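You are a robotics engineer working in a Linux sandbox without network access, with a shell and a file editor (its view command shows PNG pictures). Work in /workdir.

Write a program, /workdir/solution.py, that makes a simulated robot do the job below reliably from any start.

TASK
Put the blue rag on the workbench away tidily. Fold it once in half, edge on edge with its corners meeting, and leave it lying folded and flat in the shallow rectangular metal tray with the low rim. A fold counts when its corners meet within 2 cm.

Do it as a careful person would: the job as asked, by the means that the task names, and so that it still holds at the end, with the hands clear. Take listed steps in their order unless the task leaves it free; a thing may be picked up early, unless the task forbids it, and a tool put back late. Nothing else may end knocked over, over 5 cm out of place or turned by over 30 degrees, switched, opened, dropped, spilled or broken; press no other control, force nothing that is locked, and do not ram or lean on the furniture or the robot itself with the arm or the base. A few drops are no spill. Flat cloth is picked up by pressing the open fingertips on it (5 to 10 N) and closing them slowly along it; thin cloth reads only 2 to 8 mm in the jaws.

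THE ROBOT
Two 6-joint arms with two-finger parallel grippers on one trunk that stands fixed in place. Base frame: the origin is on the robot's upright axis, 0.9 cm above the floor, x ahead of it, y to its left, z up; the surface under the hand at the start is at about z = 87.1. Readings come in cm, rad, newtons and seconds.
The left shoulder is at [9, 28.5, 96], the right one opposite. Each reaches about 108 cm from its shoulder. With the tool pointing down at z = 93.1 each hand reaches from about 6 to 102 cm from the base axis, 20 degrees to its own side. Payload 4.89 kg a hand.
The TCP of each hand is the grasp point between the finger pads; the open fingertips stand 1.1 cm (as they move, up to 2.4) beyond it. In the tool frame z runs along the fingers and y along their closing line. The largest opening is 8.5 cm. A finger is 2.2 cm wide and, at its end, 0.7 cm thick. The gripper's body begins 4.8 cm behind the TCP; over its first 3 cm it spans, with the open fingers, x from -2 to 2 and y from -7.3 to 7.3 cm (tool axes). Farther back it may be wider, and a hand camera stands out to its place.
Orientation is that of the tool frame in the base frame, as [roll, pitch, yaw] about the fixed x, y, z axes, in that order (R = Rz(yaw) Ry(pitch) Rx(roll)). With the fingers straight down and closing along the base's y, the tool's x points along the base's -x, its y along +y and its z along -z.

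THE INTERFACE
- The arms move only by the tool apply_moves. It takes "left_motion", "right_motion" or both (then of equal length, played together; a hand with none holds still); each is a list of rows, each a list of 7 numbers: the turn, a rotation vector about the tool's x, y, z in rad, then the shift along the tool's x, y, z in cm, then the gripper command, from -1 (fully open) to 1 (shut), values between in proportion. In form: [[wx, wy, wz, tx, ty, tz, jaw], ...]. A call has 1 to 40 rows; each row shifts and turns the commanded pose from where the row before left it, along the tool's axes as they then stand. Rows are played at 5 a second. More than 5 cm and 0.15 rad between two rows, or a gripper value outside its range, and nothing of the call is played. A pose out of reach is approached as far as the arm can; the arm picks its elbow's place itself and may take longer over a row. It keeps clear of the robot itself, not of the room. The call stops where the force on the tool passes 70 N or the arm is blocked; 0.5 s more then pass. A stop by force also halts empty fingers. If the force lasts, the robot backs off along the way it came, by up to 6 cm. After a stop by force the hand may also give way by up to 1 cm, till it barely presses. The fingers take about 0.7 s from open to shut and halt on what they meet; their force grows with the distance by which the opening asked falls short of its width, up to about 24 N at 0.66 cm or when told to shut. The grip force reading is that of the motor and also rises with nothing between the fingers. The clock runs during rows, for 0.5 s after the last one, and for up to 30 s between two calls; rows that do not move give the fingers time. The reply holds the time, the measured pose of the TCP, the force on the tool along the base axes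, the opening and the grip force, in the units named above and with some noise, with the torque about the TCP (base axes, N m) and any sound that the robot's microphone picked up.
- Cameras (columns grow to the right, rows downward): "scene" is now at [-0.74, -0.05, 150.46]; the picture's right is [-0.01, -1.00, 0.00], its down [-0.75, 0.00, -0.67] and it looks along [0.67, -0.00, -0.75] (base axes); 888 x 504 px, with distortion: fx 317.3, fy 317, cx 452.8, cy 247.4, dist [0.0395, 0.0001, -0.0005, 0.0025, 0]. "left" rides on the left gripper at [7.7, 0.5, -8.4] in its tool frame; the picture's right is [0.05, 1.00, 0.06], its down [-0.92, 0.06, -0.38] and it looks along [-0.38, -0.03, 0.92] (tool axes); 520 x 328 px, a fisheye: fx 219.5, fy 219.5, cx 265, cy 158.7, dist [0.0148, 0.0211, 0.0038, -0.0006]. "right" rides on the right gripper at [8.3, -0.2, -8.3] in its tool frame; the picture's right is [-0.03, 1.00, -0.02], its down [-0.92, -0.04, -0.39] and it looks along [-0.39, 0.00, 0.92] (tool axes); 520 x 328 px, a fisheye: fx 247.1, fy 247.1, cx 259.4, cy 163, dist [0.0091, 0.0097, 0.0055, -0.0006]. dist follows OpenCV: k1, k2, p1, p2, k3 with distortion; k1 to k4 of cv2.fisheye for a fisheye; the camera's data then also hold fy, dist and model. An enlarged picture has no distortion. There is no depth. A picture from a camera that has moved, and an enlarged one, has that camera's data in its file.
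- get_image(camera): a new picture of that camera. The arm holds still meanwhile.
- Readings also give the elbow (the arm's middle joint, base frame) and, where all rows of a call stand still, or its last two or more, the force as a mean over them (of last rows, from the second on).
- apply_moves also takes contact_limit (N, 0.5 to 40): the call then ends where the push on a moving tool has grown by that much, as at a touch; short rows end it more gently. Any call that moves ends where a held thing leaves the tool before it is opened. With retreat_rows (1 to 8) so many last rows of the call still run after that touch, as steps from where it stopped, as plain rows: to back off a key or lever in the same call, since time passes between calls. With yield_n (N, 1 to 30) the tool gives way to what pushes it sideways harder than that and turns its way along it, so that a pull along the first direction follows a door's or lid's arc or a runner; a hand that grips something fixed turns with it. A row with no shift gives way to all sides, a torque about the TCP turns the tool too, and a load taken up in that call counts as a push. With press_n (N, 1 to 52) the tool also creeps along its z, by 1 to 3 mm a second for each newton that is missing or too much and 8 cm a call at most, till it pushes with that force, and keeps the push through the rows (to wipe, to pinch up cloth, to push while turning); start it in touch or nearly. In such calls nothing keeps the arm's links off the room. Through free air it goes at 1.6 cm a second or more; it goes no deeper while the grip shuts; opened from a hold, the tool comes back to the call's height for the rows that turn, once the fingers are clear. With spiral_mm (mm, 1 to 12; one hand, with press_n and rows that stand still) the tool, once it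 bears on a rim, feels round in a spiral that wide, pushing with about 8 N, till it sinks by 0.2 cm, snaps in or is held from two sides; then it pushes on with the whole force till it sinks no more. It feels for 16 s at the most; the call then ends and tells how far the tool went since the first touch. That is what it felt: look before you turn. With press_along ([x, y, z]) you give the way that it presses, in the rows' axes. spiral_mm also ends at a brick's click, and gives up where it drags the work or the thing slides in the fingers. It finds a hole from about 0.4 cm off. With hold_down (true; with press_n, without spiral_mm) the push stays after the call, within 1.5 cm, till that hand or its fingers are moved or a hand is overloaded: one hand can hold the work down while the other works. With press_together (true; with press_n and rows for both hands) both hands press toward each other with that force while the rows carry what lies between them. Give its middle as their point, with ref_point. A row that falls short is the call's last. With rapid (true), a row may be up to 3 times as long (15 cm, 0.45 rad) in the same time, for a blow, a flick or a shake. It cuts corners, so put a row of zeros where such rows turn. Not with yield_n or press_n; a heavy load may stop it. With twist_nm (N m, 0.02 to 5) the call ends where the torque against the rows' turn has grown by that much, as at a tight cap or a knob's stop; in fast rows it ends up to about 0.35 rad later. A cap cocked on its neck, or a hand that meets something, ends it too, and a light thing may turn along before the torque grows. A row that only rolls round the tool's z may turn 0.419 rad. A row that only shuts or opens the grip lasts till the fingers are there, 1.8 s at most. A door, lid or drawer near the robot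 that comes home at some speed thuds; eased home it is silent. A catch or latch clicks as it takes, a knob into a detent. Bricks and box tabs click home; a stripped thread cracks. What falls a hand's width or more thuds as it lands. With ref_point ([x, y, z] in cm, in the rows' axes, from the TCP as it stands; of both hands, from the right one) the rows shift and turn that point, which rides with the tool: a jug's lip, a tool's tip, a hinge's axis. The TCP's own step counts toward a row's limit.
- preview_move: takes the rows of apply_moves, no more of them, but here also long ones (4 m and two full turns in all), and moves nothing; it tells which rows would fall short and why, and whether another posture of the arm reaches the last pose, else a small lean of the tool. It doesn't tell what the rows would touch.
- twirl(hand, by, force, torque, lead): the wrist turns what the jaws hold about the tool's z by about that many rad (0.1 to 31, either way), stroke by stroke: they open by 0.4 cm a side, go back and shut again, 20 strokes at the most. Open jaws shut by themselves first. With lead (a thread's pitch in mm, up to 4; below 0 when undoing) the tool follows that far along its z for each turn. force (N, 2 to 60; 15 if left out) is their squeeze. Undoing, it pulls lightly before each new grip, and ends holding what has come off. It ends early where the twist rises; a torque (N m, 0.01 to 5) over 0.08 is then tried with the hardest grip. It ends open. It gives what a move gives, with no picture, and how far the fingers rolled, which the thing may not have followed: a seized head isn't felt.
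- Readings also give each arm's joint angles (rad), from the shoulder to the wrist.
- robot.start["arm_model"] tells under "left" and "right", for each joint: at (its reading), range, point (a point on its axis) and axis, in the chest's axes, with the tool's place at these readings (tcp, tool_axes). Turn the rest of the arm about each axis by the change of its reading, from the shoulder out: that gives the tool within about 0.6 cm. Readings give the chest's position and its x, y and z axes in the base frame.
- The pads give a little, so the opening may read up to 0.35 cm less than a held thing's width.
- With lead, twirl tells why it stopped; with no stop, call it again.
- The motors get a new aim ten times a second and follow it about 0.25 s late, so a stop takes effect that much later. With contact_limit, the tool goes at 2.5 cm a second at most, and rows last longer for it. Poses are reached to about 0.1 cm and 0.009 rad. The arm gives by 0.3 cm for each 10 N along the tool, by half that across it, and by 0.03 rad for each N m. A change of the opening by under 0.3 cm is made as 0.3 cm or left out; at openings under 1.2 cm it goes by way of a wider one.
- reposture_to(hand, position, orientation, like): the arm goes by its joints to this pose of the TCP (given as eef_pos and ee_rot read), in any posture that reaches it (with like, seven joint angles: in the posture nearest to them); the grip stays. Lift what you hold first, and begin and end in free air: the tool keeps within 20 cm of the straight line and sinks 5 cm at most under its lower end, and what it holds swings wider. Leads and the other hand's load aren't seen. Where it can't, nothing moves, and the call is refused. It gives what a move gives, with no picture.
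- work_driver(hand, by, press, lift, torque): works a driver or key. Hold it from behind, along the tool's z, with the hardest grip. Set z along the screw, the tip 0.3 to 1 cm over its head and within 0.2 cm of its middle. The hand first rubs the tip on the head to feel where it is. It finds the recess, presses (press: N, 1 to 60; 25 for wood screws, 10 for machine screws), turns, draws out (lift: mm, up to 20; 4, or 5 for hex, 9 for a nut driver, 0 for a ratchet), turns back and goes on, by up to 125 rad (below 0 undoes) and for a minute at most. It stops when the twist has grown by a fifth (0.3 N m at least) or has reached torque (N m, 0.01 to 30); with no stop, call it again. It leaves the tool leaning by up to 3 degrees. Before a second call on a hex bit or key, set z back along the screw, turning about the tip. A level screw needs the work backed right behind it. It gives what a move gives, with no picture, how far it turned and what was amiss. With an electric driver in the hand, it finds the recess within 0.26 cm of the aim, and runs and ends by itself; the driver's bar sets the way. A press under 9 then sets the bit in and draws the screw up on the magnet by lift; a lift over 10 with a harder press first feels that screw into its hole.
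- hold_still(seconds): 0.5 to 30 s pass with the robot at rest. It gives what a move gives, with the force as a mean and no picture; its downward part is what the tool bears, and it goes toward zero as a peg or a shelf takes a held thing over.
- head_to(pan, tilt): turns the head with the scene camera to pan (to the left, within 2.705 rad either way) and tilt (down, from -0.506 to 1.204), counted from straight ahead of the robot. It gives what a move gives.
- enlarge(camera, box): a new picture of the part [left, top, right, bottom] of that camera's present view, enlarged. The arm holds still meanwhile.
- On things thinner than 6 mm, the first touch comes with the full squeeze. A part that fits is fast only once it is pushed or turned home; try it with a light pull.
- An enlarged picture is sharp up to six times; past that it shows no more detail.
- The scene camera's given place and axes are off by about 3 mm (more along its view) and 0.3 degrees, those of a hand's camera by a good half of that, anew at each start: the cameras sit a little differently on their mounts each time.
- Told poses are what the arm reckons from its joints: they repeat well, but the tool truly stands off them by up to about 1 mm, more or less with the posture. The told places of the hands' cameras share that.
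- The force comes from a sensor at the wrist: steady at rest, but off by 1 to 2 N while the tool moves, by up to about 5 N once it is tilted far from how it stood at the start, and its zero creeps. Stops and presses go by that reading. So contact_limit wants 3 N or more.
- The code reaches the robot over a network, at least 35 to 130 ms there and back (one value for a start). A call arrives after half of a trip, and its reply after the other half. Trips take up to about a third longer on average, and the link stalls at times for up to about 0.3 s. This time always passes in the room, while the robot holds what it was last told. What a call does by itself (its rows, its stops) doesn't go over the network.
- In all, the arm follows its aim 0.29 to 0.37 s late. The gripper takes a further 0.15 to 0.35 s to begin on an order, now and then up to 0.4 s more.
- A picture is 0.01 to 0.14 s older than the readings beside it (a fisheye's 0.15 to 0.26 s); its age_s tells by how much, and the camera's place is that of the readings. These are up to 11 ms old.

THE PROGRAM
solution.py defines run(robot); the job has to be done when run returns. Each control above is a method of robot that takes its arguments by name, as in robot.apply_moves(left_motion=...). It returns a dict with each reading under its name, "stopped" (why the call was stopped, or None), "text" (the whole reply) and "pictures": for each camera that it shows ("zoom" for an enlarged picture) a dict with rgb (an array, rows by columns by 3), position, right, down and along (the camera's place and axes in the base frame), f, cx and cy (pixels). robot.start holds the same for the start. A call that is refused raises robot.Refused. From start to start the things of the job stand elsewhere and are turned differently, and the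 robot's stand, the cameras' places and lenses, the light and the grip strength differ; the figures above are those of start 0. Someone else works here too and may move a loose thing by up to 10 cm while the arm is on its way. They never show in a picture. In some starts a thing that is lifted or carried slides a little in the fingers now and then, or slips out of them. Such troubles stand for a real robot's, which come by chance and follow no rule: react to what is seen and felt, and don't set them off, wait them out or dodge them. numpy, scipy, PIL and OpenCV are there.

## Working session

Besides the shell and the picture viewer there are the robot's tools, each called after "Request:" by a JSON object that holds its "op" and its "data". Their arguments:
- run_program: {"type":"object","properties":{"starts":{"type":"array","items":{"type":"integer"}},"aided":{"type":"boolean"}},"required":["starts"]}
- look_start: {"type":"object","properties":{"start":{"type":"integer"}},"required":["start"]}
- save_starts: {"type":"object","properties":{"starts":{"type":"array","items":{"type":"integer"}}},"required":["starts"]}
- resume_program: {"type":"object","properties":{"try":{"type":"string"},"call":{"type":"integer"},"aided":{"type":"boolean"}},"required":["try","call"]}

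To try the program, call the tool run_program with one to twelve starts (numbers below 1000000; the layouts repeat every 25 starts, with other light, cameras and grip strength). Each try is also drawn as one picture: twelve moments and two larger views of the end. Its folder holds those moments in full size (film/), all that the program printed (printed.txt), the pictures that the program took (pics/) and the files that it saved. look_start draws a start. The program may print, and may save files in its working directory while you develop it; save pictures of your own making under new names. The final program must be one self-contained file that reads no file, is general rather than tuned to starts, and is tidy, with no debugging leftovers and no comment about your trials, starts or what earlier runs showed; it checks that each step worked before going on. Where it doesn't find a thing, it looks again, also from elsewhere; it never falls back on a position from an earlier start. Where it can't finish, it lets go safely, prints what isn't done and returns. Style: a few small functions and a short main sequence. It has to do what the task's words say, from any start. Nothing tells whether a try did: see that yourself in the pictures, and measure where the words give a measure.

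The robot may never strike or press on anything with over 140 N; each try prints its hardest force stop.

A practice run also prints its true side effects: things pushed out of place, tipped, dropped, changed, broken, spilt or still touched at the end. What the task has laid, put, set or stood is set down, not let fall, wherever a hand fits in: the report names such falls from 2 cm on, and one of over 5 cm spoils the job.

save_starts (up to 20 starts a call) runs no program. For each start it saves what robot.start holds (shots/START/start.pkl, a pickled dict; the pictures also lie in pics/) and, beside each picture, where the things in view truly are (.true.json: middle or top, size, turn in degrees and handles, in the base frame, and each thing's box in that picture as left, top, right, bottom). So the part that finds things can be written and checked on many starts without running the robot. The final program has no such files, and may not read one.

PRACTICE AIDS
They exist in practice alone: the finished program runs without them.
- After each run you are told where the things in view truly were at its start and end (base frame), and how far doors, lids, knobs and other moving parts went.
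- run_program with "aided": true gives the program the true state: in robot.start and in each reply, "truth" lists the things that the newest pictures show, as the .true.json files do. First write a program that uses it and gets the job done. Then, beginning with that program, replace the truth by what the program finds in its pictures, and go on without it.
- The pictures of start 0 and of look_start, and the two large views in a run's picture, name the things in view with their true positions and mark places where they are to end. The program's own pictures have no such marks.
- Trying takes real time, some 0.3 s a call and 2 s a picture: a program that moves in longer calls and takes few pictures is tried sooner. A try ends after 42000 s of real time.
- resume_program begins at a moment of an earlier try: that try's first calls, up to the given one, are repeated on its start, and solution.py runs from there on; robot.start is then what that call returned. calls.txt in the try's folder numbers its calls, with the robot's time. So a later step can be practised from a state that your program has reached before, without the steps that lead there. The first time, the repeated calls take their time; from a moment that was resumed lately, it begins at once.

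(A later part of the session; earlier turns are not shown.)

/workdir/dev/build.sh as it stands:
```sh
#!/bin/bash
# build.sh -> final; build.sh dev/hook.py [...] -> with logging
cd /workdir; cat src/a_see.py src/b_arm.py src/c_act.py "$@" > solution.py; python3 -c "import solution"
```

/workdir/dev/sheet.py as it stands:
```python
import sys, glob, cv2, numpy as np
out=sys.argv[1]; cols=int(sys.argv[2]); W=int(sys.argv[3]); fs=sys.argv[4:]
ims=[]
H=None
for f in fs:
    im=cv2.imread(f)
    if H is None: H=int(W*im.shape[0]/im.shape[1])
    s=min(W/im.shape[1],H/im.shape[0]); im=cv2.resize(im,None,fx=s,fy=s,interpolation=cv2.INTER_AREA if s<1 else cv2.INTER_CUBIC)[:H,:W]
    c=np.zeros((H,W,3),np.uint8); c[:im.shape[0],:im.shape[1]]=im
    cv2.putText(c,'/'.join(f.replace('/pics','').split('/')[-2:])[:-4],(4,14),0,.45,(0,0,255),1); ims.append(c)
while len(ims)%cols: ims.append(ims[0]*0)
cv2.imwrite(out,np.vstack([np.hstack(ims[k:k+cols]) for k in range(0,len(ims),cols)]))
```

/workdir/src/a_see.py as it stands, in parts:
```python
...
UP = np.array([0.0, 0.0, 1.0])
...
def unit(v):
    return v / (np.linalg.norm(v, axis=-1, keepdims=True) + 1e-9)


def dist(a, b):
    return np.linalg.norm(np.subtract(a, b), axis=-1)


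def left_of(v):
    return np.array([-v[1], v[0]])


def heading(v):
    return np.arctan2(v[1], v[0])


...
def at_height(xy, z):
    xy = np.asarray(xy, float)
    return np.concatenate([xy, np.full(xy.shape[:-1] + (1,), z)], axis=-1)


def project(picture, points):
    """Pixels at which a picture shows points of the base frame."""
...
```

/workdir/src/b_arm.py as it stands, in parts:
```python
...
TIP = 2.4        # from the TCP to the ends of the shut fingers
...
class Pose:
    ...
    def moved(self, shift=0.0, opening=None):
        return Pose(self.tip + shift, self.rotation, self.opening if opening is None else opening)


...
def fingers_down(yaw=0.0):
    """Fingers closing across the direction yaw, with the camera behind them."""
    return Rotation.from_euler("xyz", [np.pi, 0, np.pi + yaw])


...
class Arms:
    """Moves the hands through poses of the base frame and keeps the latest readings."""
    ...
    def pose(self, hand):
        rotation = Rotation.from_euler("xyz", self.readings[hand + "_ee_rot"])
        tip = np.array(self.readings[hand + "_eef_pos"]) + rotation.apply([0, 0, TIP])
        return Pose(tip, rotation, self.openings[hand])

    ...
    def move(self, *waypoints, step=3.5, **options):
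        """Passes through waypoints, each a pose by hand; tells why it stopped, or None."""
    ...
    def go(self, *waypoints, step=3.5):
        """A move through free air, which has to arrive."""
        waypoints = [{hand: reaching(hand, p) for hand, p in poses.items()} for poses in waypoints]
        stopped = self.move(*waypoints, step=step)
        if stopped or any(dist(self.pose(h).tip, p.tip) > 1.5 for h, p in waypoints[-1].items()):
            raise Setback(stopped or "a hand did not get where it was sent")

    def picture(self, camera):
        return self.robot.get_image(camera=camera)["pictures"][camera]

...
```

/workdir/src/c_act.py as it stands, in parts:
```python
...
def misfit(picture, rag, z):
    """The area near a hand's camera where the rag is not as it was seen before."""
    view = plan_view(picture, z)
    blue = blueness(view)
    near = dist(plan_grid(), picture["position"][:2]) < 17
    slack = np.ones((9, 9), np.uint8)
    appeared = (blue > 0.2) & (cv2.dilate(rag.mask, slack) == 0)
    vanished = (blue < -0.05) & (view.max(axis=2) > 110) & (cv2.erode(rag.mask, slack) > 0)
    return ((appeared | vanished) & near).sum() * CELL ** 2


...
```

View /workdir/dev/s.png

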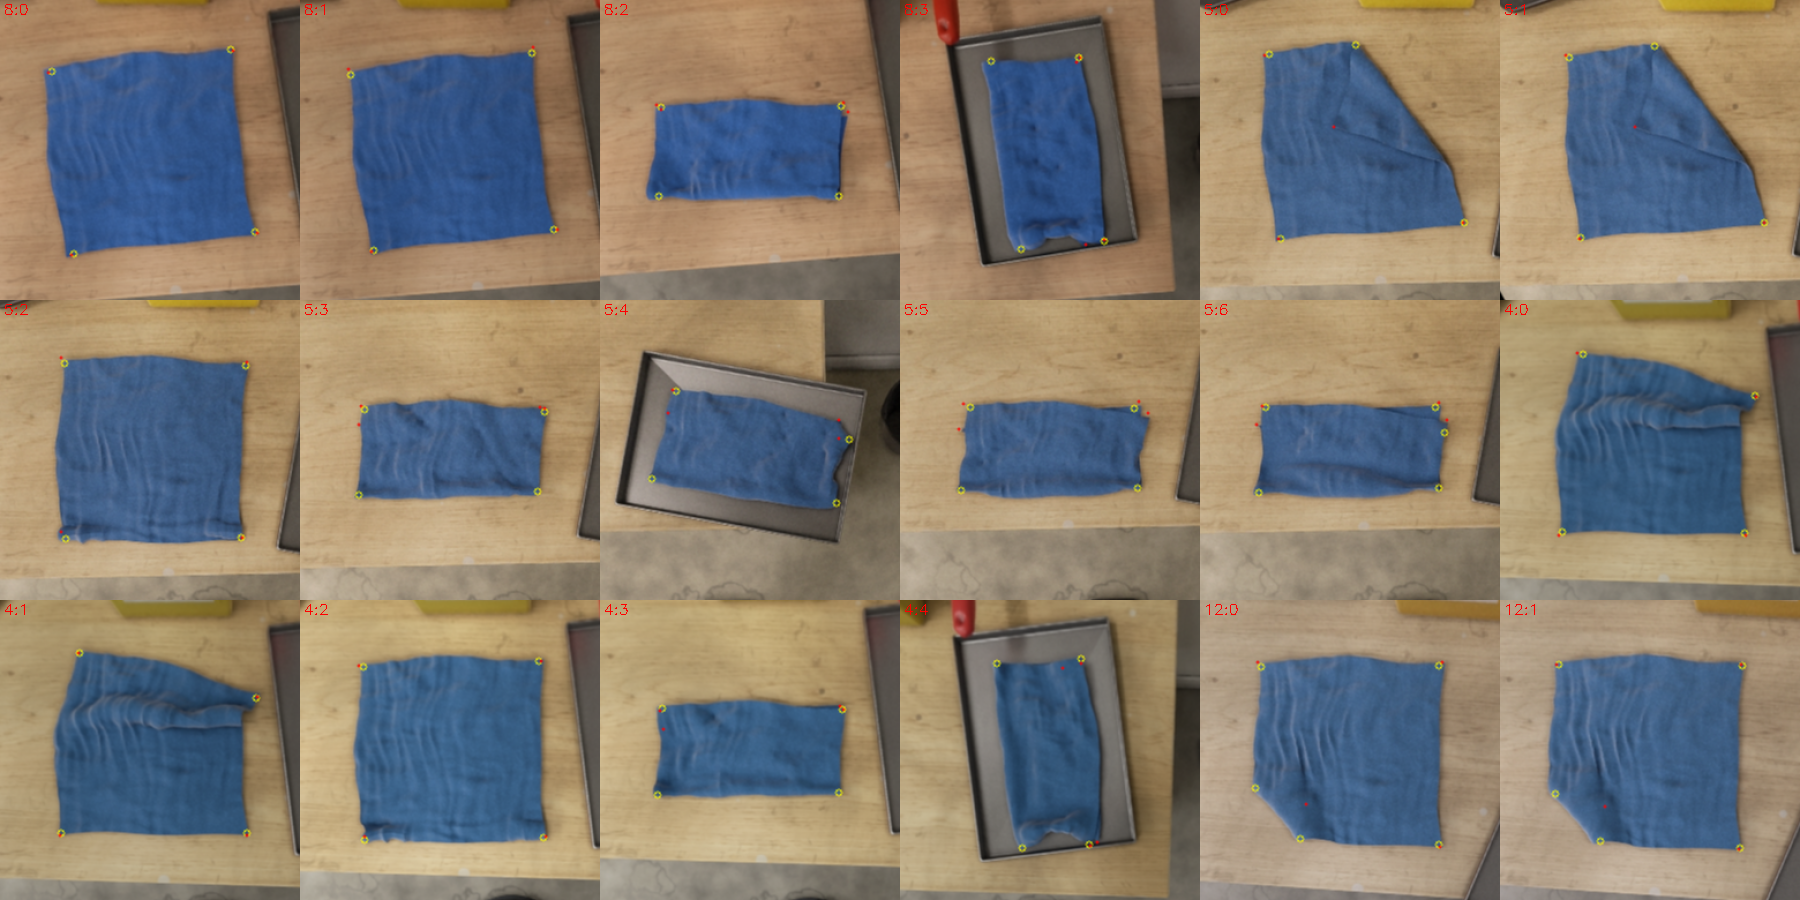

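```bash
cd /workdir && for s in 5 4; do echo == $s; awk '/SPREAD/{c++} c==1' runs/008_start$s/log.txt | awk '/CARRY/{exit} {print}' | cut -c1-200; done; cat dev/e3.py | head -80
```

```text
== 5
SPREAD
  15 t=11.0 n=18  l[64.51, 9.55, 95.55] F[-0.3  0.7 -0.4] w3.0 g0.0 r[66.05, -11.14, 95.64] F[0.6 0.3 0.1] w3.04 g0.0
  16 t=14.5 n=18 {'contact_limit': 4} l[64.55, 9.46, 90.93] F[-0.3  0.7  1.1] w3.0 g0.1 r[66.15, -11.03, 90.89] F[ 0.2 -0.1  0.2] w3.04 g0.1
  17 TRUE [[65.4, -12.8, 88.5], [77.9, 4.1, 89.3], [87.2, 12.9, 88.5], [63.4, 11.3, 88.6]] 89.6 0.86
misfit 2.0
misfit 0.0
  19 t=28.3 n=11 {'press_n': 7} l[64.57, 9.46, 90.97] F[1.7 0.4 5.6] w0.23 g9.4 r[66.16, -10.95, 90.95] F[0.  0.7 7.3] w0.23 g12.3
  20 t=30.3 n=6  l[67.56, 9.72, 100.56] F[-0.5  0.1 -0.6] w0.23 g8.4 r[69.15, -10.75, 100.62] F[ 0.3  0.4 -0.4] w0.23 g12.2
  21 t=32.9 n=9  l[72.46, 10.1, 116.1] F[ 0.1  0.3 -0.4] w0.23 g8.2 r[74.13, -10.27, 116.07] F[ 0.5  0.  -0.2] w0.23 g11.8
  22 t=35.5 n=9  l[87.73, 10.42, 115.96] F[-0.4  0.   0.2] w0.23 g8.6 r[87.78, -10.54, 116.0] F[-0.5 -0.4  0.1] w0.2 g12.1
  23 t=42.1 n=29  l[63.5, 10.3, 91.32] F[0.9 0.2 0.1] w0.23 g8.8 r[63.47, -10.22, 91.33] F[-0.2  0.2  0.9] w0.2 g12.1
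  24 t=43.8 n=1  l[62.9, 10.15, 91.96] F[ 0.4  0.5 -0.2] w2.57 g0.0 r[62.91, -10.28, 92.02] F[-0.3 -0.4  0.3] w2.51 g0.5
  25 t=46.3 n=8  l[59.83, 10.16, 104.96] F[ 0.3  0.4 -0.1] w4.03 g0.0 r[59.78, -10.31, 104.87] F[0.  0.2 0. ] w3.99 g0.0
  26 t=49.9 n=14  l[76.87, 11.92, 119.9] F[-0.2  0.3 -0.8] w8.48 g0.0 r[76.91, -11.95, 120.02] F[0.4 0.2 0.1] w8.51 g0.1
  27 TRUE [[62.7, -11.8, 88.5], [85.5, -12.4, 88.5], [86.1, 11.7, 88.5], [63.5, 11.7, 88.5]] 89.3 1.0
rag_pictures 2
look_at_rag c[74.1  0.1] A542 sides[22.3 23.5 22.9 23. ] box 24.3x24.3 rag1.0 skew0.4 ang[ 85  96 100  88]
FOLD
  31 t=54.9 n=18  l[74.03, 9.06, 96.08] F[-0.3  0.1  0.3] w2.97 g0.1 r[73.85, -9.76, 95.99] F[0.8 0.3 0.8] w3.0 g0.2
  32 t=58.6 n=18 {'contact_limit': 4} l[74.01, 8.92, 90.92] F[-0.6  0.6  1.4] w2.97 g0.1 r[74.0, -9.76, 90.94] F[-0.1  0.   0.7] w3.0 g0.0
misfit 3.3
misfit 0.2
  35 t=77.8 n=11 {'press_n': 7} l[74.01, 8.85, 90.93] F[-1.4  0.1  7.7] w0.17 g83.8 r[74.03, -9.74, 90.97] F[0.4 2.1 6.7] w0.2 g83.1
  36 t=80.4 n=9  l[74.13, 8.87, 105.13] F[-1.1 -1.7 -0.6] w0.17 g83.5 r[73.89, -9.81, 105.05] F[0.4 2.7 0.2] w0.17 g83.6
  37 t=82.2 n=5  l[82.32, 9.25, 104.36] F[-0.7 -1.6  0.2] w0.17 g84.0 r[82.37, -9.39, 104.5] F[0.5 2.2 0.3] w0.17 g83.7
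  38 t=86.6 n=18  l[66.96, 9.23, 91.53] F[ 0.8 -0.9  0.2] w0.17 g83.7 r[67.0, -9.38, 91.38] F[0.3 0.8 0.6] w0.2 g83.8
  39 t=88.3 n=1  l[66.44, 9.25, 92.0] F[1.  0.4 0.3] w2.48 g0.4 r[66.42, -9.34, 91.97] F[ 0.1 -0.5  0.4] w2.48 g0.3
  40 t=90.7 n=8  l[63.46, 9.34, 104.9] F[-0.1  0.2 -0.1] w3.96 g0.1 r[63.51, -9.33, 104.92] F[ 0.4  0.2 -0.2] w3.99 g0.0
  41 t=94.3 n=14  l[73.81, 11.87, 119.96] F[ 0.4  0.6 -0.2] w8.51 g0.1 r[73.75, -11.98, 119.97] F[-0.2 -0.4  0.3] w8.48 g0.0
  42 TRUE [[78.2, -11.6, 88.5], [78.0, -12.1, 88.6], [78.4, 11.7, 88.5], [75.9, 12.0, 89.2]] 89.9 0.52
rag_pictures 3
look_at_rag c[72.6  0.2] A269 sides[10.9 22.8 11.5 22.8] box 24.1x12.4 rag1.0 skew1.8 ang[ 86 108  89  94]
  47 t=98.1 n=9  l[52.02, 33.97, 119.01] F[-0.2 -0.1 -0.1] w8.51 g0.1 r[68.55, -32.06, 119.85] F[0.2 0.3 0.4] w8.48 g0.1
look_at_tray [ 68.5 -32.1] 80 [28.3 19.5] 0.53
== 4
SPREAD
  15 t=10.7 n=18  l[63.31, 8.13, 94.56] F[-0.1  0.5  0.5] w3.0 g0.0 r[63.27, -12.5, 94.44] F[-0.2 -0.7  0.1] w3.0 g0.0
  16 t=14.0 n=18 {'contact_limit': 4} l[63.36, 8.13, 89.93] F[0.3 0.1 1.7] w3.0 g0.1 r[63.25, -12.52, 90.02] F[-0.5  0.1 -0.4] w3.0 g0.0
  17 TRUE [[62.2, -14.2, 87.5], [80.1, -15.6, 87.5], [85.8, 7.7, 87.5], [62.2, 10.0, 87.6]] 90.8 0.92
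misfit 4.1
  18 TRUE [[62.1, -14.2, 87.5], [80.1, -15.6, 87.5], [85.8, 7.7, 87.5], [62.2, 10.0, 87.6]] 90.8 0.92
misfit 0.0
  19 t=22.7 n=11 {'press_n': 7} l[63.37, 8.11, 90.03] F[ 1.4 -0.7  7.4] w0.25 g41.1 r[63.35, -12.43, 90.01] F[ 0.1 -0.9  7.8] w0.68 g18.9
  20 t=24.6 n=6  l[66.39, 8.08, 99.71] F[-0.3 -0.2 -0.4] w0.25 g40.5 r[66.31, -12.53, 99.68] F[ 0.1 -0.3  0.1] w0.65 g17.9
  21 t=27.1 n=9  l[71.29, 8.06, 115.12] F[-0.5 -0.6 -0.3] w0.25 g40.6 r[71.43, -12.43, 115.03] F[-0.1  0.  -0.2] w0.65 g18.1
  22 t=29.6 n=9  l[86.13, 8.13, 115.1] F[-0.9  0.6  0.2] w0.25 g40.8 r[86.3, -12.88, 115.08] F[ 0.2 -0.1  0.2] w0.68 g18.1
  23 t=36.1 n=29  l[61.66, 7.75, 90.31] F[-0.3  0.5 -0.2] w0.25 g40.7 r[61.67, -12.58, 90.43] F[0.6 0.  0.4] w0.68 g18.6
  24 t=37.7 n=1  l[61.2, 7.84, 91.11] F[-1.5  1.3  0.3] w2.52 g0.1 r[61.19, -12.68, 91.04] F[ 0.7  0.  -0.5] w2.48 g0.0
  25 t=40.0 n=8  l[58.26, 7.84, 104.05] F[-0.7  0.6  0.3] w4.05 g0.0 r[58.09, -12.66, 104.02] F[-0.2 -0.2  0.5] w4.0 g0.2
  26 t=43.5 n=14  l[75.04, 9.62, 119.1] F[-0.3  0.  -0.9] w8.53 g0.0 r[75.01, -14.41, 119.02] F[-0.2 -0.9 -0.1] w8.53 g0.0
  27 TRUE [[61.3, -14.2, 87.7], [84.1, -13.7, 87.5], [83.4, 10.0, 87.5], [61.3, 9.3, 87.5]] 88.7 0.99
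rag_pictures 2
look_at_rag c[72.4 -1.8] A542 sides[22.9 22.9 22.4 23.2] box 24.3x24.2 rag1.1 skew0.2 ang[ 83 100  98  83]
FOLD
  31 t=48.4 n=18  l[72.02, 7.13, 95.05] F[-0.5  0.1  0.4] w3.05 g0.1 r[72.51, -11.42, 95.01] F[0.  0.  0.2] w3.05 g0.1
  32 t=52.0 n=18 {'contact_limit': 4} l[72.04, 7.16, 89.95] F[-0.3 -0.4  2. ] w3.05 g0.1 r[72.5, -11.45, 89.97] F[ 0.1 -0.5  2.2] w3.05 g0.3
  33 TRUE [[61.4, -14.2, 87.7], [84.1, -13.7, 87.5], [83.4, 10.0, 87.5], [61.3, 9.3, 87.5]] 88.7 0.99
misfit 3.2
misfit 0.0
  35 t=61.0 n=11 {'press_n': 7} l[72.06, 7.11, 90.01] F[-1.7 -1.8  7.2] w0.35 g10.3 r[72.48, -11.42, 90.02] F[-1.2  0.1  6. ] w0.68 g24.0
  36 t=63.6 n=9  l[72.07, 7.18, 104.09] F[-0.4 -0.1 -0.9] w0.25 g6.6 r[72.67, -11.44, 104.07] F[ 0.1  1.  -0.4] w0.68 g24.1
  37 t=65.4 n=5  l[80.69, 6.82, 103.43] F[-0.3  0.4 -0.3] w0.25 g6.2 r[80.59, -11.69, 103.47] F[-0.2  0.1 -0.4] w0.68 g24.0
  38 t=69.7 n=18  l[65.17, 6.92, 90.5] F[-1.1 -0.5 -0.4] w0.25 g6.3 r[65.2, -11.71, 90.54] F[ 1.   0.8 -0.2] w0.68 g23.7
  39 t=71.3 n=1  l[64.67, 6.85, 91.06] F[-0.2  1.  -0.4] w2.55 g0.1 r[64.69, -11.66, 90.99] F[0.8 0.5 0.2] w2.48 g0.1
  40 t=73.6 n=8  l[61.72, 6.96, 104.01] F[-0.5  0.6 -1.1] w4.05 g0.0 r[61.72, -11.61, 104.06] F[-0.3  0.2 -0.4] w3.95 g0.0
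  41 t=77.1 n=14  l[72.01, 9.66, 119.12] F[-0.3  0.9 -0.5] w8.53 g0.1 r[72.08, -14.41, 119.13] F[-0.3  0.3 -0.6] w8.53 g0.1
  42 TRUE [[76.4, -13.8, 88.2], [76.0, -14.3, 87.9], [75.8, 9.6, 88.4], [73.4, 9.2, 88.5]] 89.3 0.52
rag_pictures 3
look_at_rag c[70.7 -2.1] A272 sides[11.2 23.  11.4 23.3] box 24.3x12.3 rag0.8 skew1.1 ang[ 93 100  85  92]
  47 t=81.0 n=10  l[52.05, 34.06, 117.93] F[ 0.1  0.8 -0.2] w8.53 g0.0 r[76.01, -28.24, 118.79] F[-0.5  0.1  0.2] w8.53 g0.1
look_at_tray [ 75.3 -28.3] 6 [28.4 19.6] 0.74
def pv(g, paths):
    rows, _ = g.rows(paths, 1000, 10)
    r = g.robot.preview_move(**{h + "_motion": rows[h] for h in rows})
    print("PREVIEW", [round(stretch(h, paths[h][-1][0], paths[h][-1][1].apply([0, 0, 1])), 1) for h in paths], {k: v for k, v in r.items() if k != "pictures"})
def run(robot):
    g = Rig(robot)
    rag = g.truth(); C = np.array(rag["own_corners"]); z = C[:, 2].min()
    tray = g.truth(name="hatch lid pan")
    nr, fr, fl, nl = C
    ey = nl - nr; ey[2] = 0; ey = unit(ey); ex = np.cross(ey, UP); yaw = np.arctan2(ex[1], ex[0])
    c = (nl + nr) / 2 + ex * 12
    R = {"left": down(yaw - np.pi / 2), "right": down(yaw + np.pi / 2)}
    if rag["lies_open"] < 0.99:
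        P = {"left": nl + ex * 2.1 - ey * 1.8, "right": nr + ex * 2.1 + ey * 1.8}
        g.pinch(P, R, 3.0, z); z0 = g.pos("left")[2]
        g.zoom("scene", c, 18, "pinched")
        def at(h, d, up, lean): return (np.array([*(P[h] + ex * d)[:2], z0 + up]), Rot.from_rotvec(-ey * lean) * R[h])
        g.move({h: [at(h, 2, 8, 0), at(h, 10, 25, .4)] for h in HANDS}, step=2)
        g.zoom("scene", c + UP * 8, 20, "hang")
        g.move({h: [at(h, 20, 22, .5)] for h in HANDS}, step=1.5)
        g.move({h: [at(h, 18, 18, .5), at(h, 13, 13, .5), at(h, 0, 1.5, .5), at(h, -1, 0.5, .5)] for h in HANDS}, step=1.5)
        g.zoom("scene", c, 18, "down")
        g.move({h: [at(h, -1.5, 1.2, .5) + (2.5,)] for h in HANDS})
        g.zoom("scene", c, 18, "open")
        g.move({h: [at(h, -4, 3, .5), at(h, -5, 15, 0)] for h in HANDS}, step=1.5)
        g.zoom("scene", c, 18, "up")
    elif abs(c[1] - 13.5) < 1:
        g.pinch({"right": c}, R, 6.0, z); z0 = g.pos("right")[2]
        g.zoom("scene", c, 18, "pinched")
        def at(d, up): return (np.array([*(c - ex * d)[:2], z0 + up]),)
        g.move({"right": [at(0, 16)]}, step=1.5)
        g.zoom("scene", c + UP * 5, 18, "hang")
        g.move({"right": [at(-9, 12), at(-6, 9), at(-2, 7), at(3, 3), at(6, .5)]}, step=1)
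        g.zoom("scene", c, 18, "down")
        g.move({"right": [(None, None, 4.)]})
        g.move({"right": [at(8, 4), at(8, 15)]}, step=1.5)
        g.zoom("scene", c, 18, "up")
    else:
        P = {"left": c + ey * 9.5, "right": c - ey * 9.5}
        g.pinch(P, R, 3.0, z); z0 = g.pos("left")[2]
        T = np.array(tray["top"]); ty = np.radians(tray["yaw"]) + np.pi / 2
        def at(h, mid, yw, d, up, lean, out=0):
            s = 1 if h == "left" else -1
            u = np.array([np.cos(yw), np.sin(yw), 0]); v = np.cross(UP, u)
            r = Rot.from_rotvec(-v * lean) * Rot.from_rotvec(-u * s * out) * down(yw - s * np.pi / 2)
            tip = np.array([*(mid + u * d + v * s * 9.5)[:2], z0 - 2.4 + up])
            return (tip - r.apply([0, 0, 2.4]), r)
        g.move({h: [at(h, c, yaw, 0, 14, 0)] for h in HANDS}, step=1.5)
        for L, Rr, o in [(0, 0, 0), (.3, .3, 0), (.6, .6, 0), (.6, .2, 0), (.8, .3, .25), (.8, .8, .25)]:
            pv(g, {"left": [at("left", T, ty, 7, 11, L, o)], "right": [at("right", T, ty, 7, 11, Rr)]})
        le = {"left": .8, "right": .3}; ou = {"left": .25, "right": 0}
        g.move({h: [at(h, c + (T - c) * f, yaw + (ty - yaw) * f, 5 * f, 14, le[h] * min(1, 2 * f), ou[h] * min(1, 2 * f)) for f in np.linspace(0, 1, 21)[1:]] for h in HANDS}, step=3)
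        g.pics(T + UP * 5, "over")
        g.move({h: [at(h, T, ty, 7, 11.5, le[h], ou[h]), at(h, T, ty, 5, 9.5, le[h], ou[h]), at(h, T, ty, -4, 2, le[h] * .7, ou[h]), at(h, T, ty, -4.5, 1, le[h] * .7, ou[h])] for h in HANDS}, step=1)
        g.pics(T, "down")
        g.move({h: [at(h, T, ty, -4.8, 1.6, le[h] * .7, ou[h]) + (2.,)] for h in HANDS})
        g.move({h: [at(h, T, ty, -7, 4, le[h] * .7, ou[h]), at(h, T, ty, -12, 15, le[h] * .7, ou[h])] for h in HANDS}, step=1.5)
        g.move({"left": [(g.pos("left") + [-10, 25, 0],)]})
        g.pics(T, "up")
```

```bash
cd /workdir && cat > dev/raw.py <<'E'
# raw.py run:look ... -> dev/s.png with both raw close-ups per look
import sys,pickle,cv2,numpy as np,os
ims=[];W=int(os.environ.get('W',600));N=int(os.environ.get('N',3))
for a in sys.argv[1:]:
    d,k,c=a.split(':'); p=pickle.load(open(d+'/looks.pkl','rb'))[int(k)][0][int(c)]['rgb']
    h,w=p.shape[:2]; p=p[h//6:h*5//6,w//6:w*5//6]
    ims.append(cv2.resize(np.ascontiguousarray(p[...,::-1]),(W,W*3//4),interpolation=cv2.INTER_CUBIC))
print(h,w)
while len(ims)%N: ims.append(ims[0]*0)
cv2.imwrite('dev/s.png',np.vstack([np.hstack(ims[k:k+N]) for k in range(0,len(ims),N)]))
E
python3 dev/raw.py runs/008_start5:2:0 runs/008_start5:3:0 runs/008_start5:5:0 runs/008_start4:2:0 runs/008_start4:3:0 runs/008_start8:3:1; cat dev/base.py
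```

```text
520 520
import numpy as np, cv2, pickle
from scipy.spatial.transform import Rotation as Rot

HANDS = ("left", "right")
UP = np.array([0., 0., 1.])
def unit(v):
    v = np.asarray(v, float); return v / (np.linalg.norm(v) + 1e-12)
def down(yaw=0., lean=(0, 0)):
    """fingers down, turned by yaw; the fingertips lean toward the xy vector lean (rad)"""
    return Rot.from_rotvec([lean[1], -lean[0], 0]) * Rot.from_euler("xyz", [np.pi, 0, np.pi + yaw])
def jaw(w):
    return float(np.clip(1 - 2 * w / 8.5, -1, 1))
def stretch(h, p, d):
    side = 1 if h == "left" else -1
    w = np.asarray(p) - 24.2 * d - [6, 42 * side, 96]
    a = np.arctan2(w[1], w[0]) + side * np.arcsin(min(1, 13.3 / np.hypot(w[0], w[1])))
    n = np.array([-np.sin(a), np.cos(a), 0])
    w1 = w - n * (w @ n) - 10 * unit(np.cross(d, n))
    return np.linalg.norm(w1)

class Rig:
    def __init__(s, robot):
        s.robot = robot; s.last = robot.start
        s.width = {h: (0.0 if s.last[h + "_grip_width"] < 1 else s.last[h + "_grip_width"]) for h in HANDS}
        s.n = 0
    def pos(s, h): return np.array(s.last[h + "_eef_pos"], float)
    def rot(s, h): return Rot.from_euler("xyz", s.last[h + "_ee_rot"])
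    def force(s, h): return np.array(s.last[h + "_ft_force"], float)
    def rows(s, paths, step=4., turn=.13, jawstep=9.):
        cur = {h: (s.pos(h), s.rot(h), s.width[h]) for h in paths}
        out = {h: [] for h in paths}
        for k in range(len(next(iter(paths.values())))):
            goal = {}
            n = 1
            for h in paths:
                g = list(paths[h][k]) + [None] * 3
                goal[h] = tuple(c if v is None else v for v, c in zip(g, cur[h]))
                goal[h] = (np.array(goal[h][0], float),) + goal[h][1:]
                n = max(n, np.linalg.norm(goal[h][0] - cur[h][0]) / step, (cur[h][1].inv() * goal[h][1]).magnitude() / turn, abs(goal[h][2] - cur[h][2]) / jawstep)
            n = int(np.ceil(n))
            for h in paths:
                p, r, w = cur[h]
                dr = (r.inv() * goal[h][1]).as_rotvec() / n; dp = (goal[h][0] - p) / n
                for i in range(n):
                    ri = r * Rot.from_rotvec(dr * i)
                    out[h].append([*map(float, dr), *map(float, ri.inv().apply(dp)), jaw(w + (goal[h][2] - w) * (i + 1) / n)])
            cur = goal
        return out, {h: cur[h][2] for h in paths}
    def move(s, paths, step=4., turn=.13, jawstep=9., **kw):
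        rows, w = s.rows(paths, step, turn, jawstep)
        n = len(next(iter(rows.values())))
        for i in range(0, n, 40):
            s.last = s.robot.apply_moves(**{h + "_motion": rows[h][i:i + 40] for h in rows}, **kw)
            if s.last["stopped"]: break
        s.width.update(w)
        s.log("move", paths)
        return s.last["stopped"]
    def log(s, tag, hands=HANDS):
        open("log.txt","a").write(" ".join(map(str,[tag, "t=%.1f" % s.last["time"], *[f"| {h} {s.last[h+'_eef_pos']} F{s.last[h+'_ft_force']} w{s.last[h+'_grip_width']} g{s.last[h+'_grip_force']}" for h in hands], "STOP:", s.last["stopped"], s.last["text"].split("head pan")[-1].split("\n")[1:]]))+"\n")
    def truth(s, rep=None, name="blue rag"):
        rep = rep or s.last
        t = rep.get("truth") or []
        if isinstance(t, dict): t = t.get("things", t)
        for x in t:
            if x["name"] == name: return x
    def zoom(s, camera, centre, half, tag=""):
        pic = s.robot.get_image(camera=camera)["pictures"][camera] if camera != "scene" or not hasattr(s, "scene") else s.scene
        if camera == "scene": s.scene = pic
        pts = np.array([[centre[0] + a * half, centre[1] + b * half, centre[2] + c] for a in (-1, 1) for b in (-1, 1) for c in (0, half * .5)])
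        uv = project(pic, pts); H, W = pic["rgb"].shape[:2]
        box = [int(max(0, uv[:, 0].min())), int(max(0, uv[:, 1].min())), int(min(W, uv[:, 0].max())), int(min(H, uv[:, 1].max()))]
        rep = s.robot.enlarge(camera=camera, box=box)
        t = s.truth(rep)
        open("log.txt","a").write(" ".join(map(str,["ZOOM", tag, rep["pictures"]["zoom"]["rgb"].shape, t and {k: t[k] for k in ("own_corners", "top_z", "lies_open") if k in t}]))+"\n")
        return rep
    def pinch(s, P, R, W, z):
        s.move({h: [([*P[h][:2], z + 12], R[h], W), ([*P[h][:2], z + 4], R[h], W)] for h in P})
        for h in P:
            s.move({h: [([*P[h][:2], z + 1], R[h], W)]}, step=.3, contact_limit=4)
        s.move({h: [(None,)] * 3 + [(None, None, w) for w in np.arange(W - .45, 1.15, -.45)] + [(None, None, 0.)] * 3 for h in P}, press_n=7)
    def pics(s, c, tag, half=18):
        s.zoom("scene", c, half, tag)
        for h in HANDS: s.robot.get_image(camera=h)
```

View /workdir/dev/s.png

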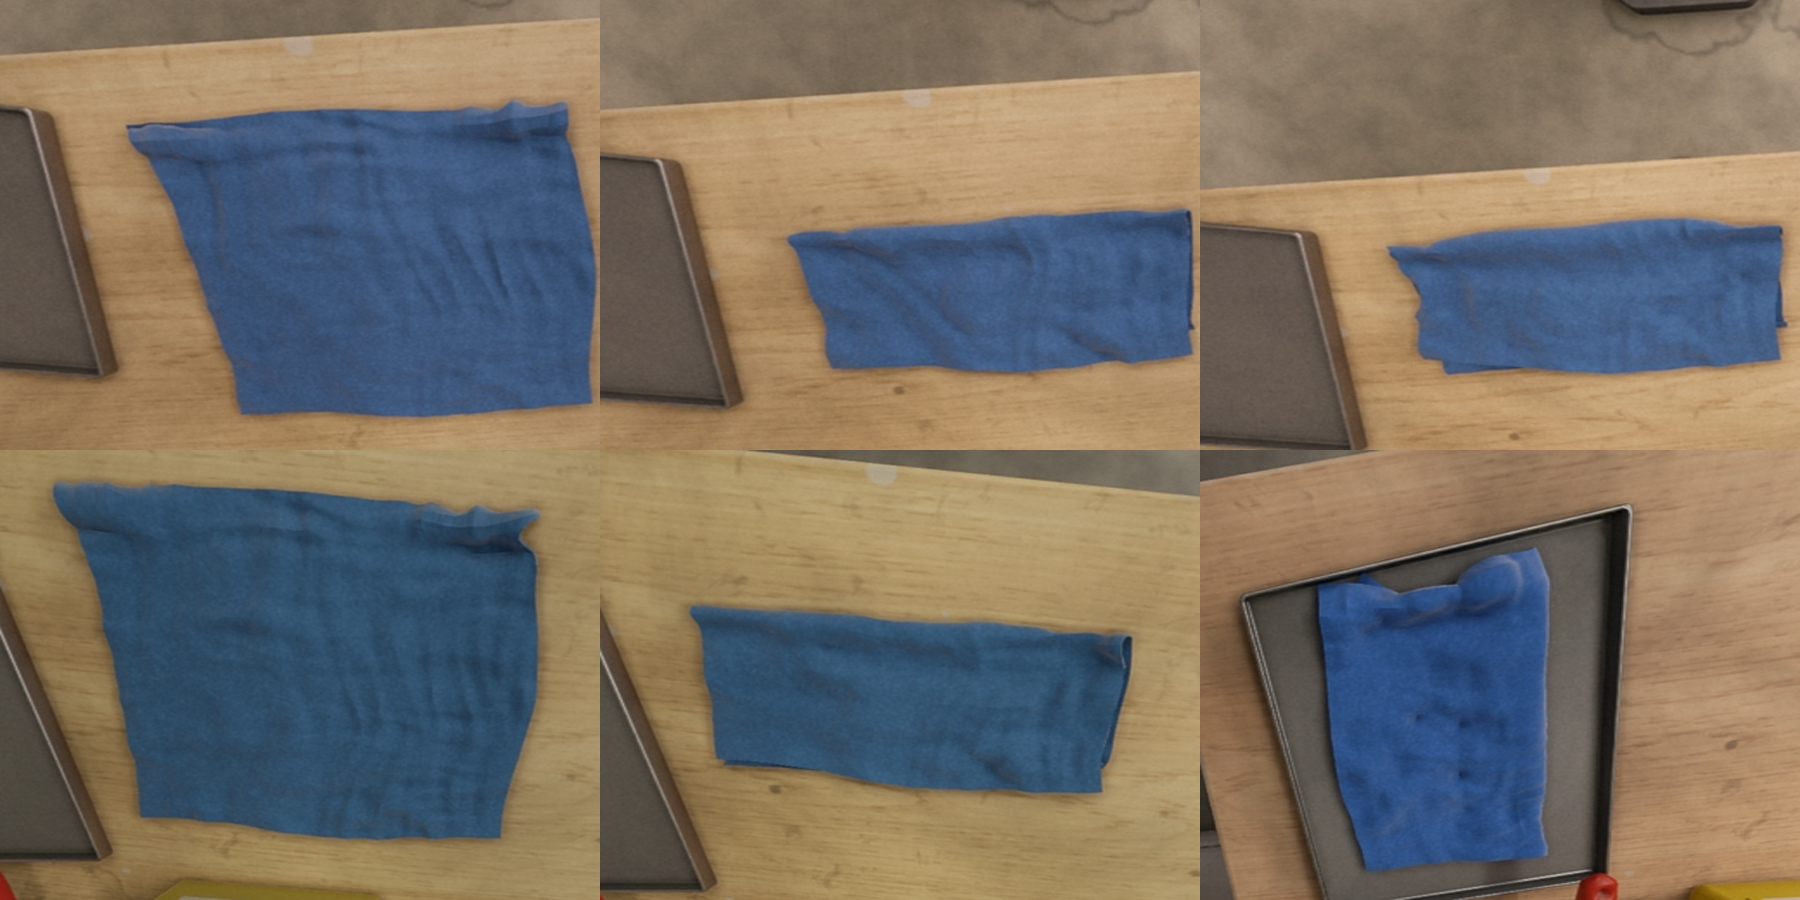

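```bash
cd /workdir && cat > dev/x.py <<'E'


# ================= experiment helpers
def truth(arms, name="blue rag", camera=None):
    rep = arms.robot.get_image(camera=camera) if camera else arms.robot.start
    return next((t for t in rep["truth"] if t["name"] == name), None)
def corners(arms, camera="scene"):
    t = truth(arms, camera=camera) or truth(arms, camera="right") or truth(arms, camera="left")
    return np.array(t["own_corners"]), t
def side_pose(target, view, pitch=0.6, away=17, roll=1):
    """left hand whose camera sees target looking along the level direction view"""
    v = at_height(view, 0); zt = v * np.cos(pitch) - UP * np.sin(pitch); xt = roll * np.cross(v, UP)
    R = Rotation.from_matrix(np.stack([xt, np.cross(zt, xt), zt], 1))
    cam = target - v * away; cam[2] = target[2] + 9.5
    return Pose(cam - R.apply([7.7, 0, -8.4 - TIP]), R, 0.0)
_shots = []
def snap(arms, target, tag, half=5, camera="left"):
    if not hasattr(arms, "cam") or arms.cam[0] != camera or dist(arms.cam[1], arms.pose("left").tip) > .2:
        arms.cam = (camera, arms.pose("left").tip, arms.picture(camera))
    whole = arms.cam[2]
    c = project(whole, target); r = whole["f"] * half / dist(target, whole["position"])
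    box = np.clip([c - r, c + r], 0, whole["rgb"].shape[1::-1]).ravel()
    p = arms.robot.enlarge(camera=camera, box=[int(v) for v in box])["pictures"]["zoom"]
    im = np.ascontiguousarray(p["rgb"][..., ::-1]); h, w = im.shape[:2]
    ang = np.degrees(np.arctan2(p["right"][2], -p["down"][2]))
    im = cv2.warpAffine(im, cv2.getRotationMatrix2D((w / 2, h / 2), ang, 1), (w, h))
    cv2.putText(im, tag, (10, 30), 0, 1, (0, 0, 255), 2)
    cv2.imwrite(f"snap_{len(_shots):02d}.png", im); _shots.append(tag)
def grab(arms, poses, force=7, last=0.0):
    def shifted(up=0.0, opening=None): return {h: p.moved(up * UP, opening) for h, p in poses.items()}
    arms.go(shifted(12), shifted(3))
    arms.move(shifted(-2), step=0.4, contact_limit=4)
    poses = {h: Pose(np.array([*p.tip[:2], arms.pose(h).tip[2]]), p.rotation, p.opening) for h, p in poses.items()}
    opening = min(p.opening for p in poses.values())
    openings = [opening] * 5 + list(np.arange(1.25, opening - 0.35, 0.45)[::-1]) + [last, last]
    arms.move(*(shifted(opening=o) for o in openings), press_n=force)
    return {h: arms.pose(h) for h in poses}
E
cat > dev/e7.py <<'E'
def run(robot):
    arms = Arms(robot)
    C = np.array(truth(arms)["own_corners"]); z = C[:, 2].min() - .1
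    nr, fr, fl, nl = C[:, :2]; ey = unit(nl - nr); ex = -left_of(ey)
    R = fingers_down(heading(ey))
    for tag, p, W in (("A", nl + ex * .9 - ey * 1.3, 3.), ("B", nl + ex * 12 - ey * 1.3, 3.), ("C", nl + ex * 1.8 - ey * 1.3, 3.), ("D", nl + ex * 17 - ey * 1.3, 2.)):
        T = at_height(p, z)
        arms.go({"right": Pose(T + UP * 14, R, W)})
        s = side_pose(T, -ey); arms.move({"left": s.moved(5 * UP)}, {"left": s})
        P = grab(arms, {"right": Pose(T, R, W)})["right"]
        snap(arms, T + 2 * UP, tag + " shut")
        arms.go({"right": P.moved(4 * UP)}, step=1)
        snap(arms, T + 4 * UP, tag + " up")
        arms.go({"right": P.moved(.4 * UP)}, step=1)
        snap(arms, T + 2 * UP, tag + " down")
        arms.go({"right": P.moved(.9 * UP, 3.)}); arms.go({"right": P.moved(6 * UP, 3.)})
        snap(arms, T + 2 * UP, tag + " free")
    arms.go({"right": P.moved(8 * UP, 0.)}); arms.go({"right": P.moved(9 * UP, 0.)})
E
dev/build.sh dev/x.py dev/e7.py dev/hook.py
```

```text
(no output)
```

Request:
{"op": "run_program", "data": {"starts": [0], "aided": true}}

```text
start 0: the program ran to its end; ended at 79 s after 58 calls; force stops 1, the hardest at 75 N; side effects: none; picture: runs/009_start0/film.png
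truly, at the start (base frame, cm): blue rag middle [72.2, 10.3, 87.1], its own corners [[61.4, -3.4, 87.1], [85.2, -0.8, 87.2], [82.7, 23.2, 87.1], [58.9, 20.6, 87.2]], 100% lying open; hatch lid pan top [75.8, -22.5, 87.2], turned -3.0 degrees; rough welded bracket middle [59.8, 48.4, 87.7], turned 4.0 degrees; hatch lid pan middle [75.8, -22.5, 87.9], turned -3.0 degrees; sander switch middle [77.8, 54.8, 91.3], turned to -0.0 degrees (shut 0.0, open 36.0); rough welded bracket middle [66.5, 67.4, 87.7], turned 44.0 degrees; sanding disc middle [88.3, 56.2, 99.6], turned to 0.0 degrees (shut 0.0, open 360.0); parts scale tare button middle [89.2, 21.2, 89.0], slid to -0.0 (shut 0.0, open 0.2)
truly, at the end (base frame, cm): blue rag middle [70.2, 12.8, 87.2], its own corners [[59.0, -0.6, 87.1], [82.8, 1.5, 87.2], [80.7, 25.5, 87.1], [58.4, 22.8, 87.1]], 100% lying open; hatch lid pan top [75.8, -22.5, 87.2], turned -3.0 degrees; parts scale tare button middle [89.2, 21.2, 89.0], slid to -0.0 (shut 0.0, open 0.2); parts scale middle [97.9, 26.6, 88.0], turned -91.0 degrees; sander switch middle [77.8, 54.8, 91.3], turned to -0.0 degrees (shut 0.0, open 36.0); sanding disc middle [88.3, 56.2, 99.6], turned to 0.0 degrees (shut 0.0, open 360.0); right workbench drawer middle [76.9, 10.2, 73.2], slid to 0.0 (shut 0.0, open 38.5); rough welded bracket middle [59.8, 48.4, 87.7], turned 4.0 degrees; parts bin middle [100.4, 1.1, 93.3], turned -90.0 degrees; disc sander cord middle [108.6, 57.2, 93.9]; rough welded bracket middle [66.5, 67.4, 87.7], turned 44.0 degrees; disc sander plug middle [112.9, 57.7, 113.1], turned -87.0 degrees; hand brush middle [99.7, -14.1, 90.9], turned 7.0 degrees; hatch lid pan middle [75.8, -22.5, 87.9], turned -3.0 degrees
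truly, parts that move: sander switch turns from 0 (shut) to 36 (open) degrees: -0 at the start, -0 to -0 on the way, -0 at the end; sanding disc turns from 0 (shut) to 360 (open) degrees: 0 at the start, 0 to 0 on the way, 0 at the end; parts scale tare button slides from 0 (shut) to 2 (open) mm: -0 at the start, -0 to -0 on the way, -0 at the end; right workbench drawer slides from 0 (shut) to 385 (open) mm: 0 at the start, 0 to 0 on the way, 0 at the end
```

```bash
cd /workdir && grep "t=" runs/009_start0/log.txt | grep "press_n\|stopped in row [0-9]* (left\| l\[" | cut -c1-230; tail -2 runs/009_start0/log.txt | cut -c1-200; python3 dev/sheet.py dev/s.png 4 400 runs/009_start0/snap_*.png
```

```text
  2 t=6.3 n=11  l[66.51, 30.12, 91.82] F[0.5 0.8 0.8] w0.0 g19.1
  5 t=18.4 n=11 {'press_n': 7} r[59.95, 19.43, 89.55] F[1.5 0.2 6.6] w0.36 g5.2
  16 t=27.8 n=6  l[77.63, 31.39, 92.24] F[ 0.2 -1.3 10.6] w0.0 g18.9
  19 t=35.1 n=11 {'press_n': 7} r[70.97, 20.61, 89.57] F[-1.6  0.4  7.5] w0.68 g12.9
  30 t=44.3 n=6  l[67.41, 30.26, 91.82] F[0.5 1.2 1.5] w0.0 g19.8
  33 t=56.2 n=11 {'press_n': 7} r[60.89, 19.51, 89.56] F[ 0.8 -0.2  5.9] w0.36 g5.3
  44 t=66.2 n=7  l[82.61, 31.82, 93.43] F[ 0.8 -0.1  0.5] w0.0 g0.1 stops so far: 1, the hardest at 75 N stopped in row 7 (left hand): the force on the tool passed its limit at 75 N (the readings are from after the stop); the comm
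  47 t=70.7 n=8 {'press_n': 7} r[75.51, 20.72, 89.84] F[-0.3  0.   0.9] w1.99 g0.1 stops so far: 1, the hardest at 75 N
  57 t=78.1 n=1  r[75.22, 20.51, 97.86] F[-0.9  0.1  0.5] w0.0 g18.8 stops so far: 1, the hardest at 75 N
  58 t=78.9 n=1  r[75.32, 20.49, 98.78] F[-0.9 -0.5 -0.6] w0.0 g19.4 stops so far: 1, the hardest at 75 N
```

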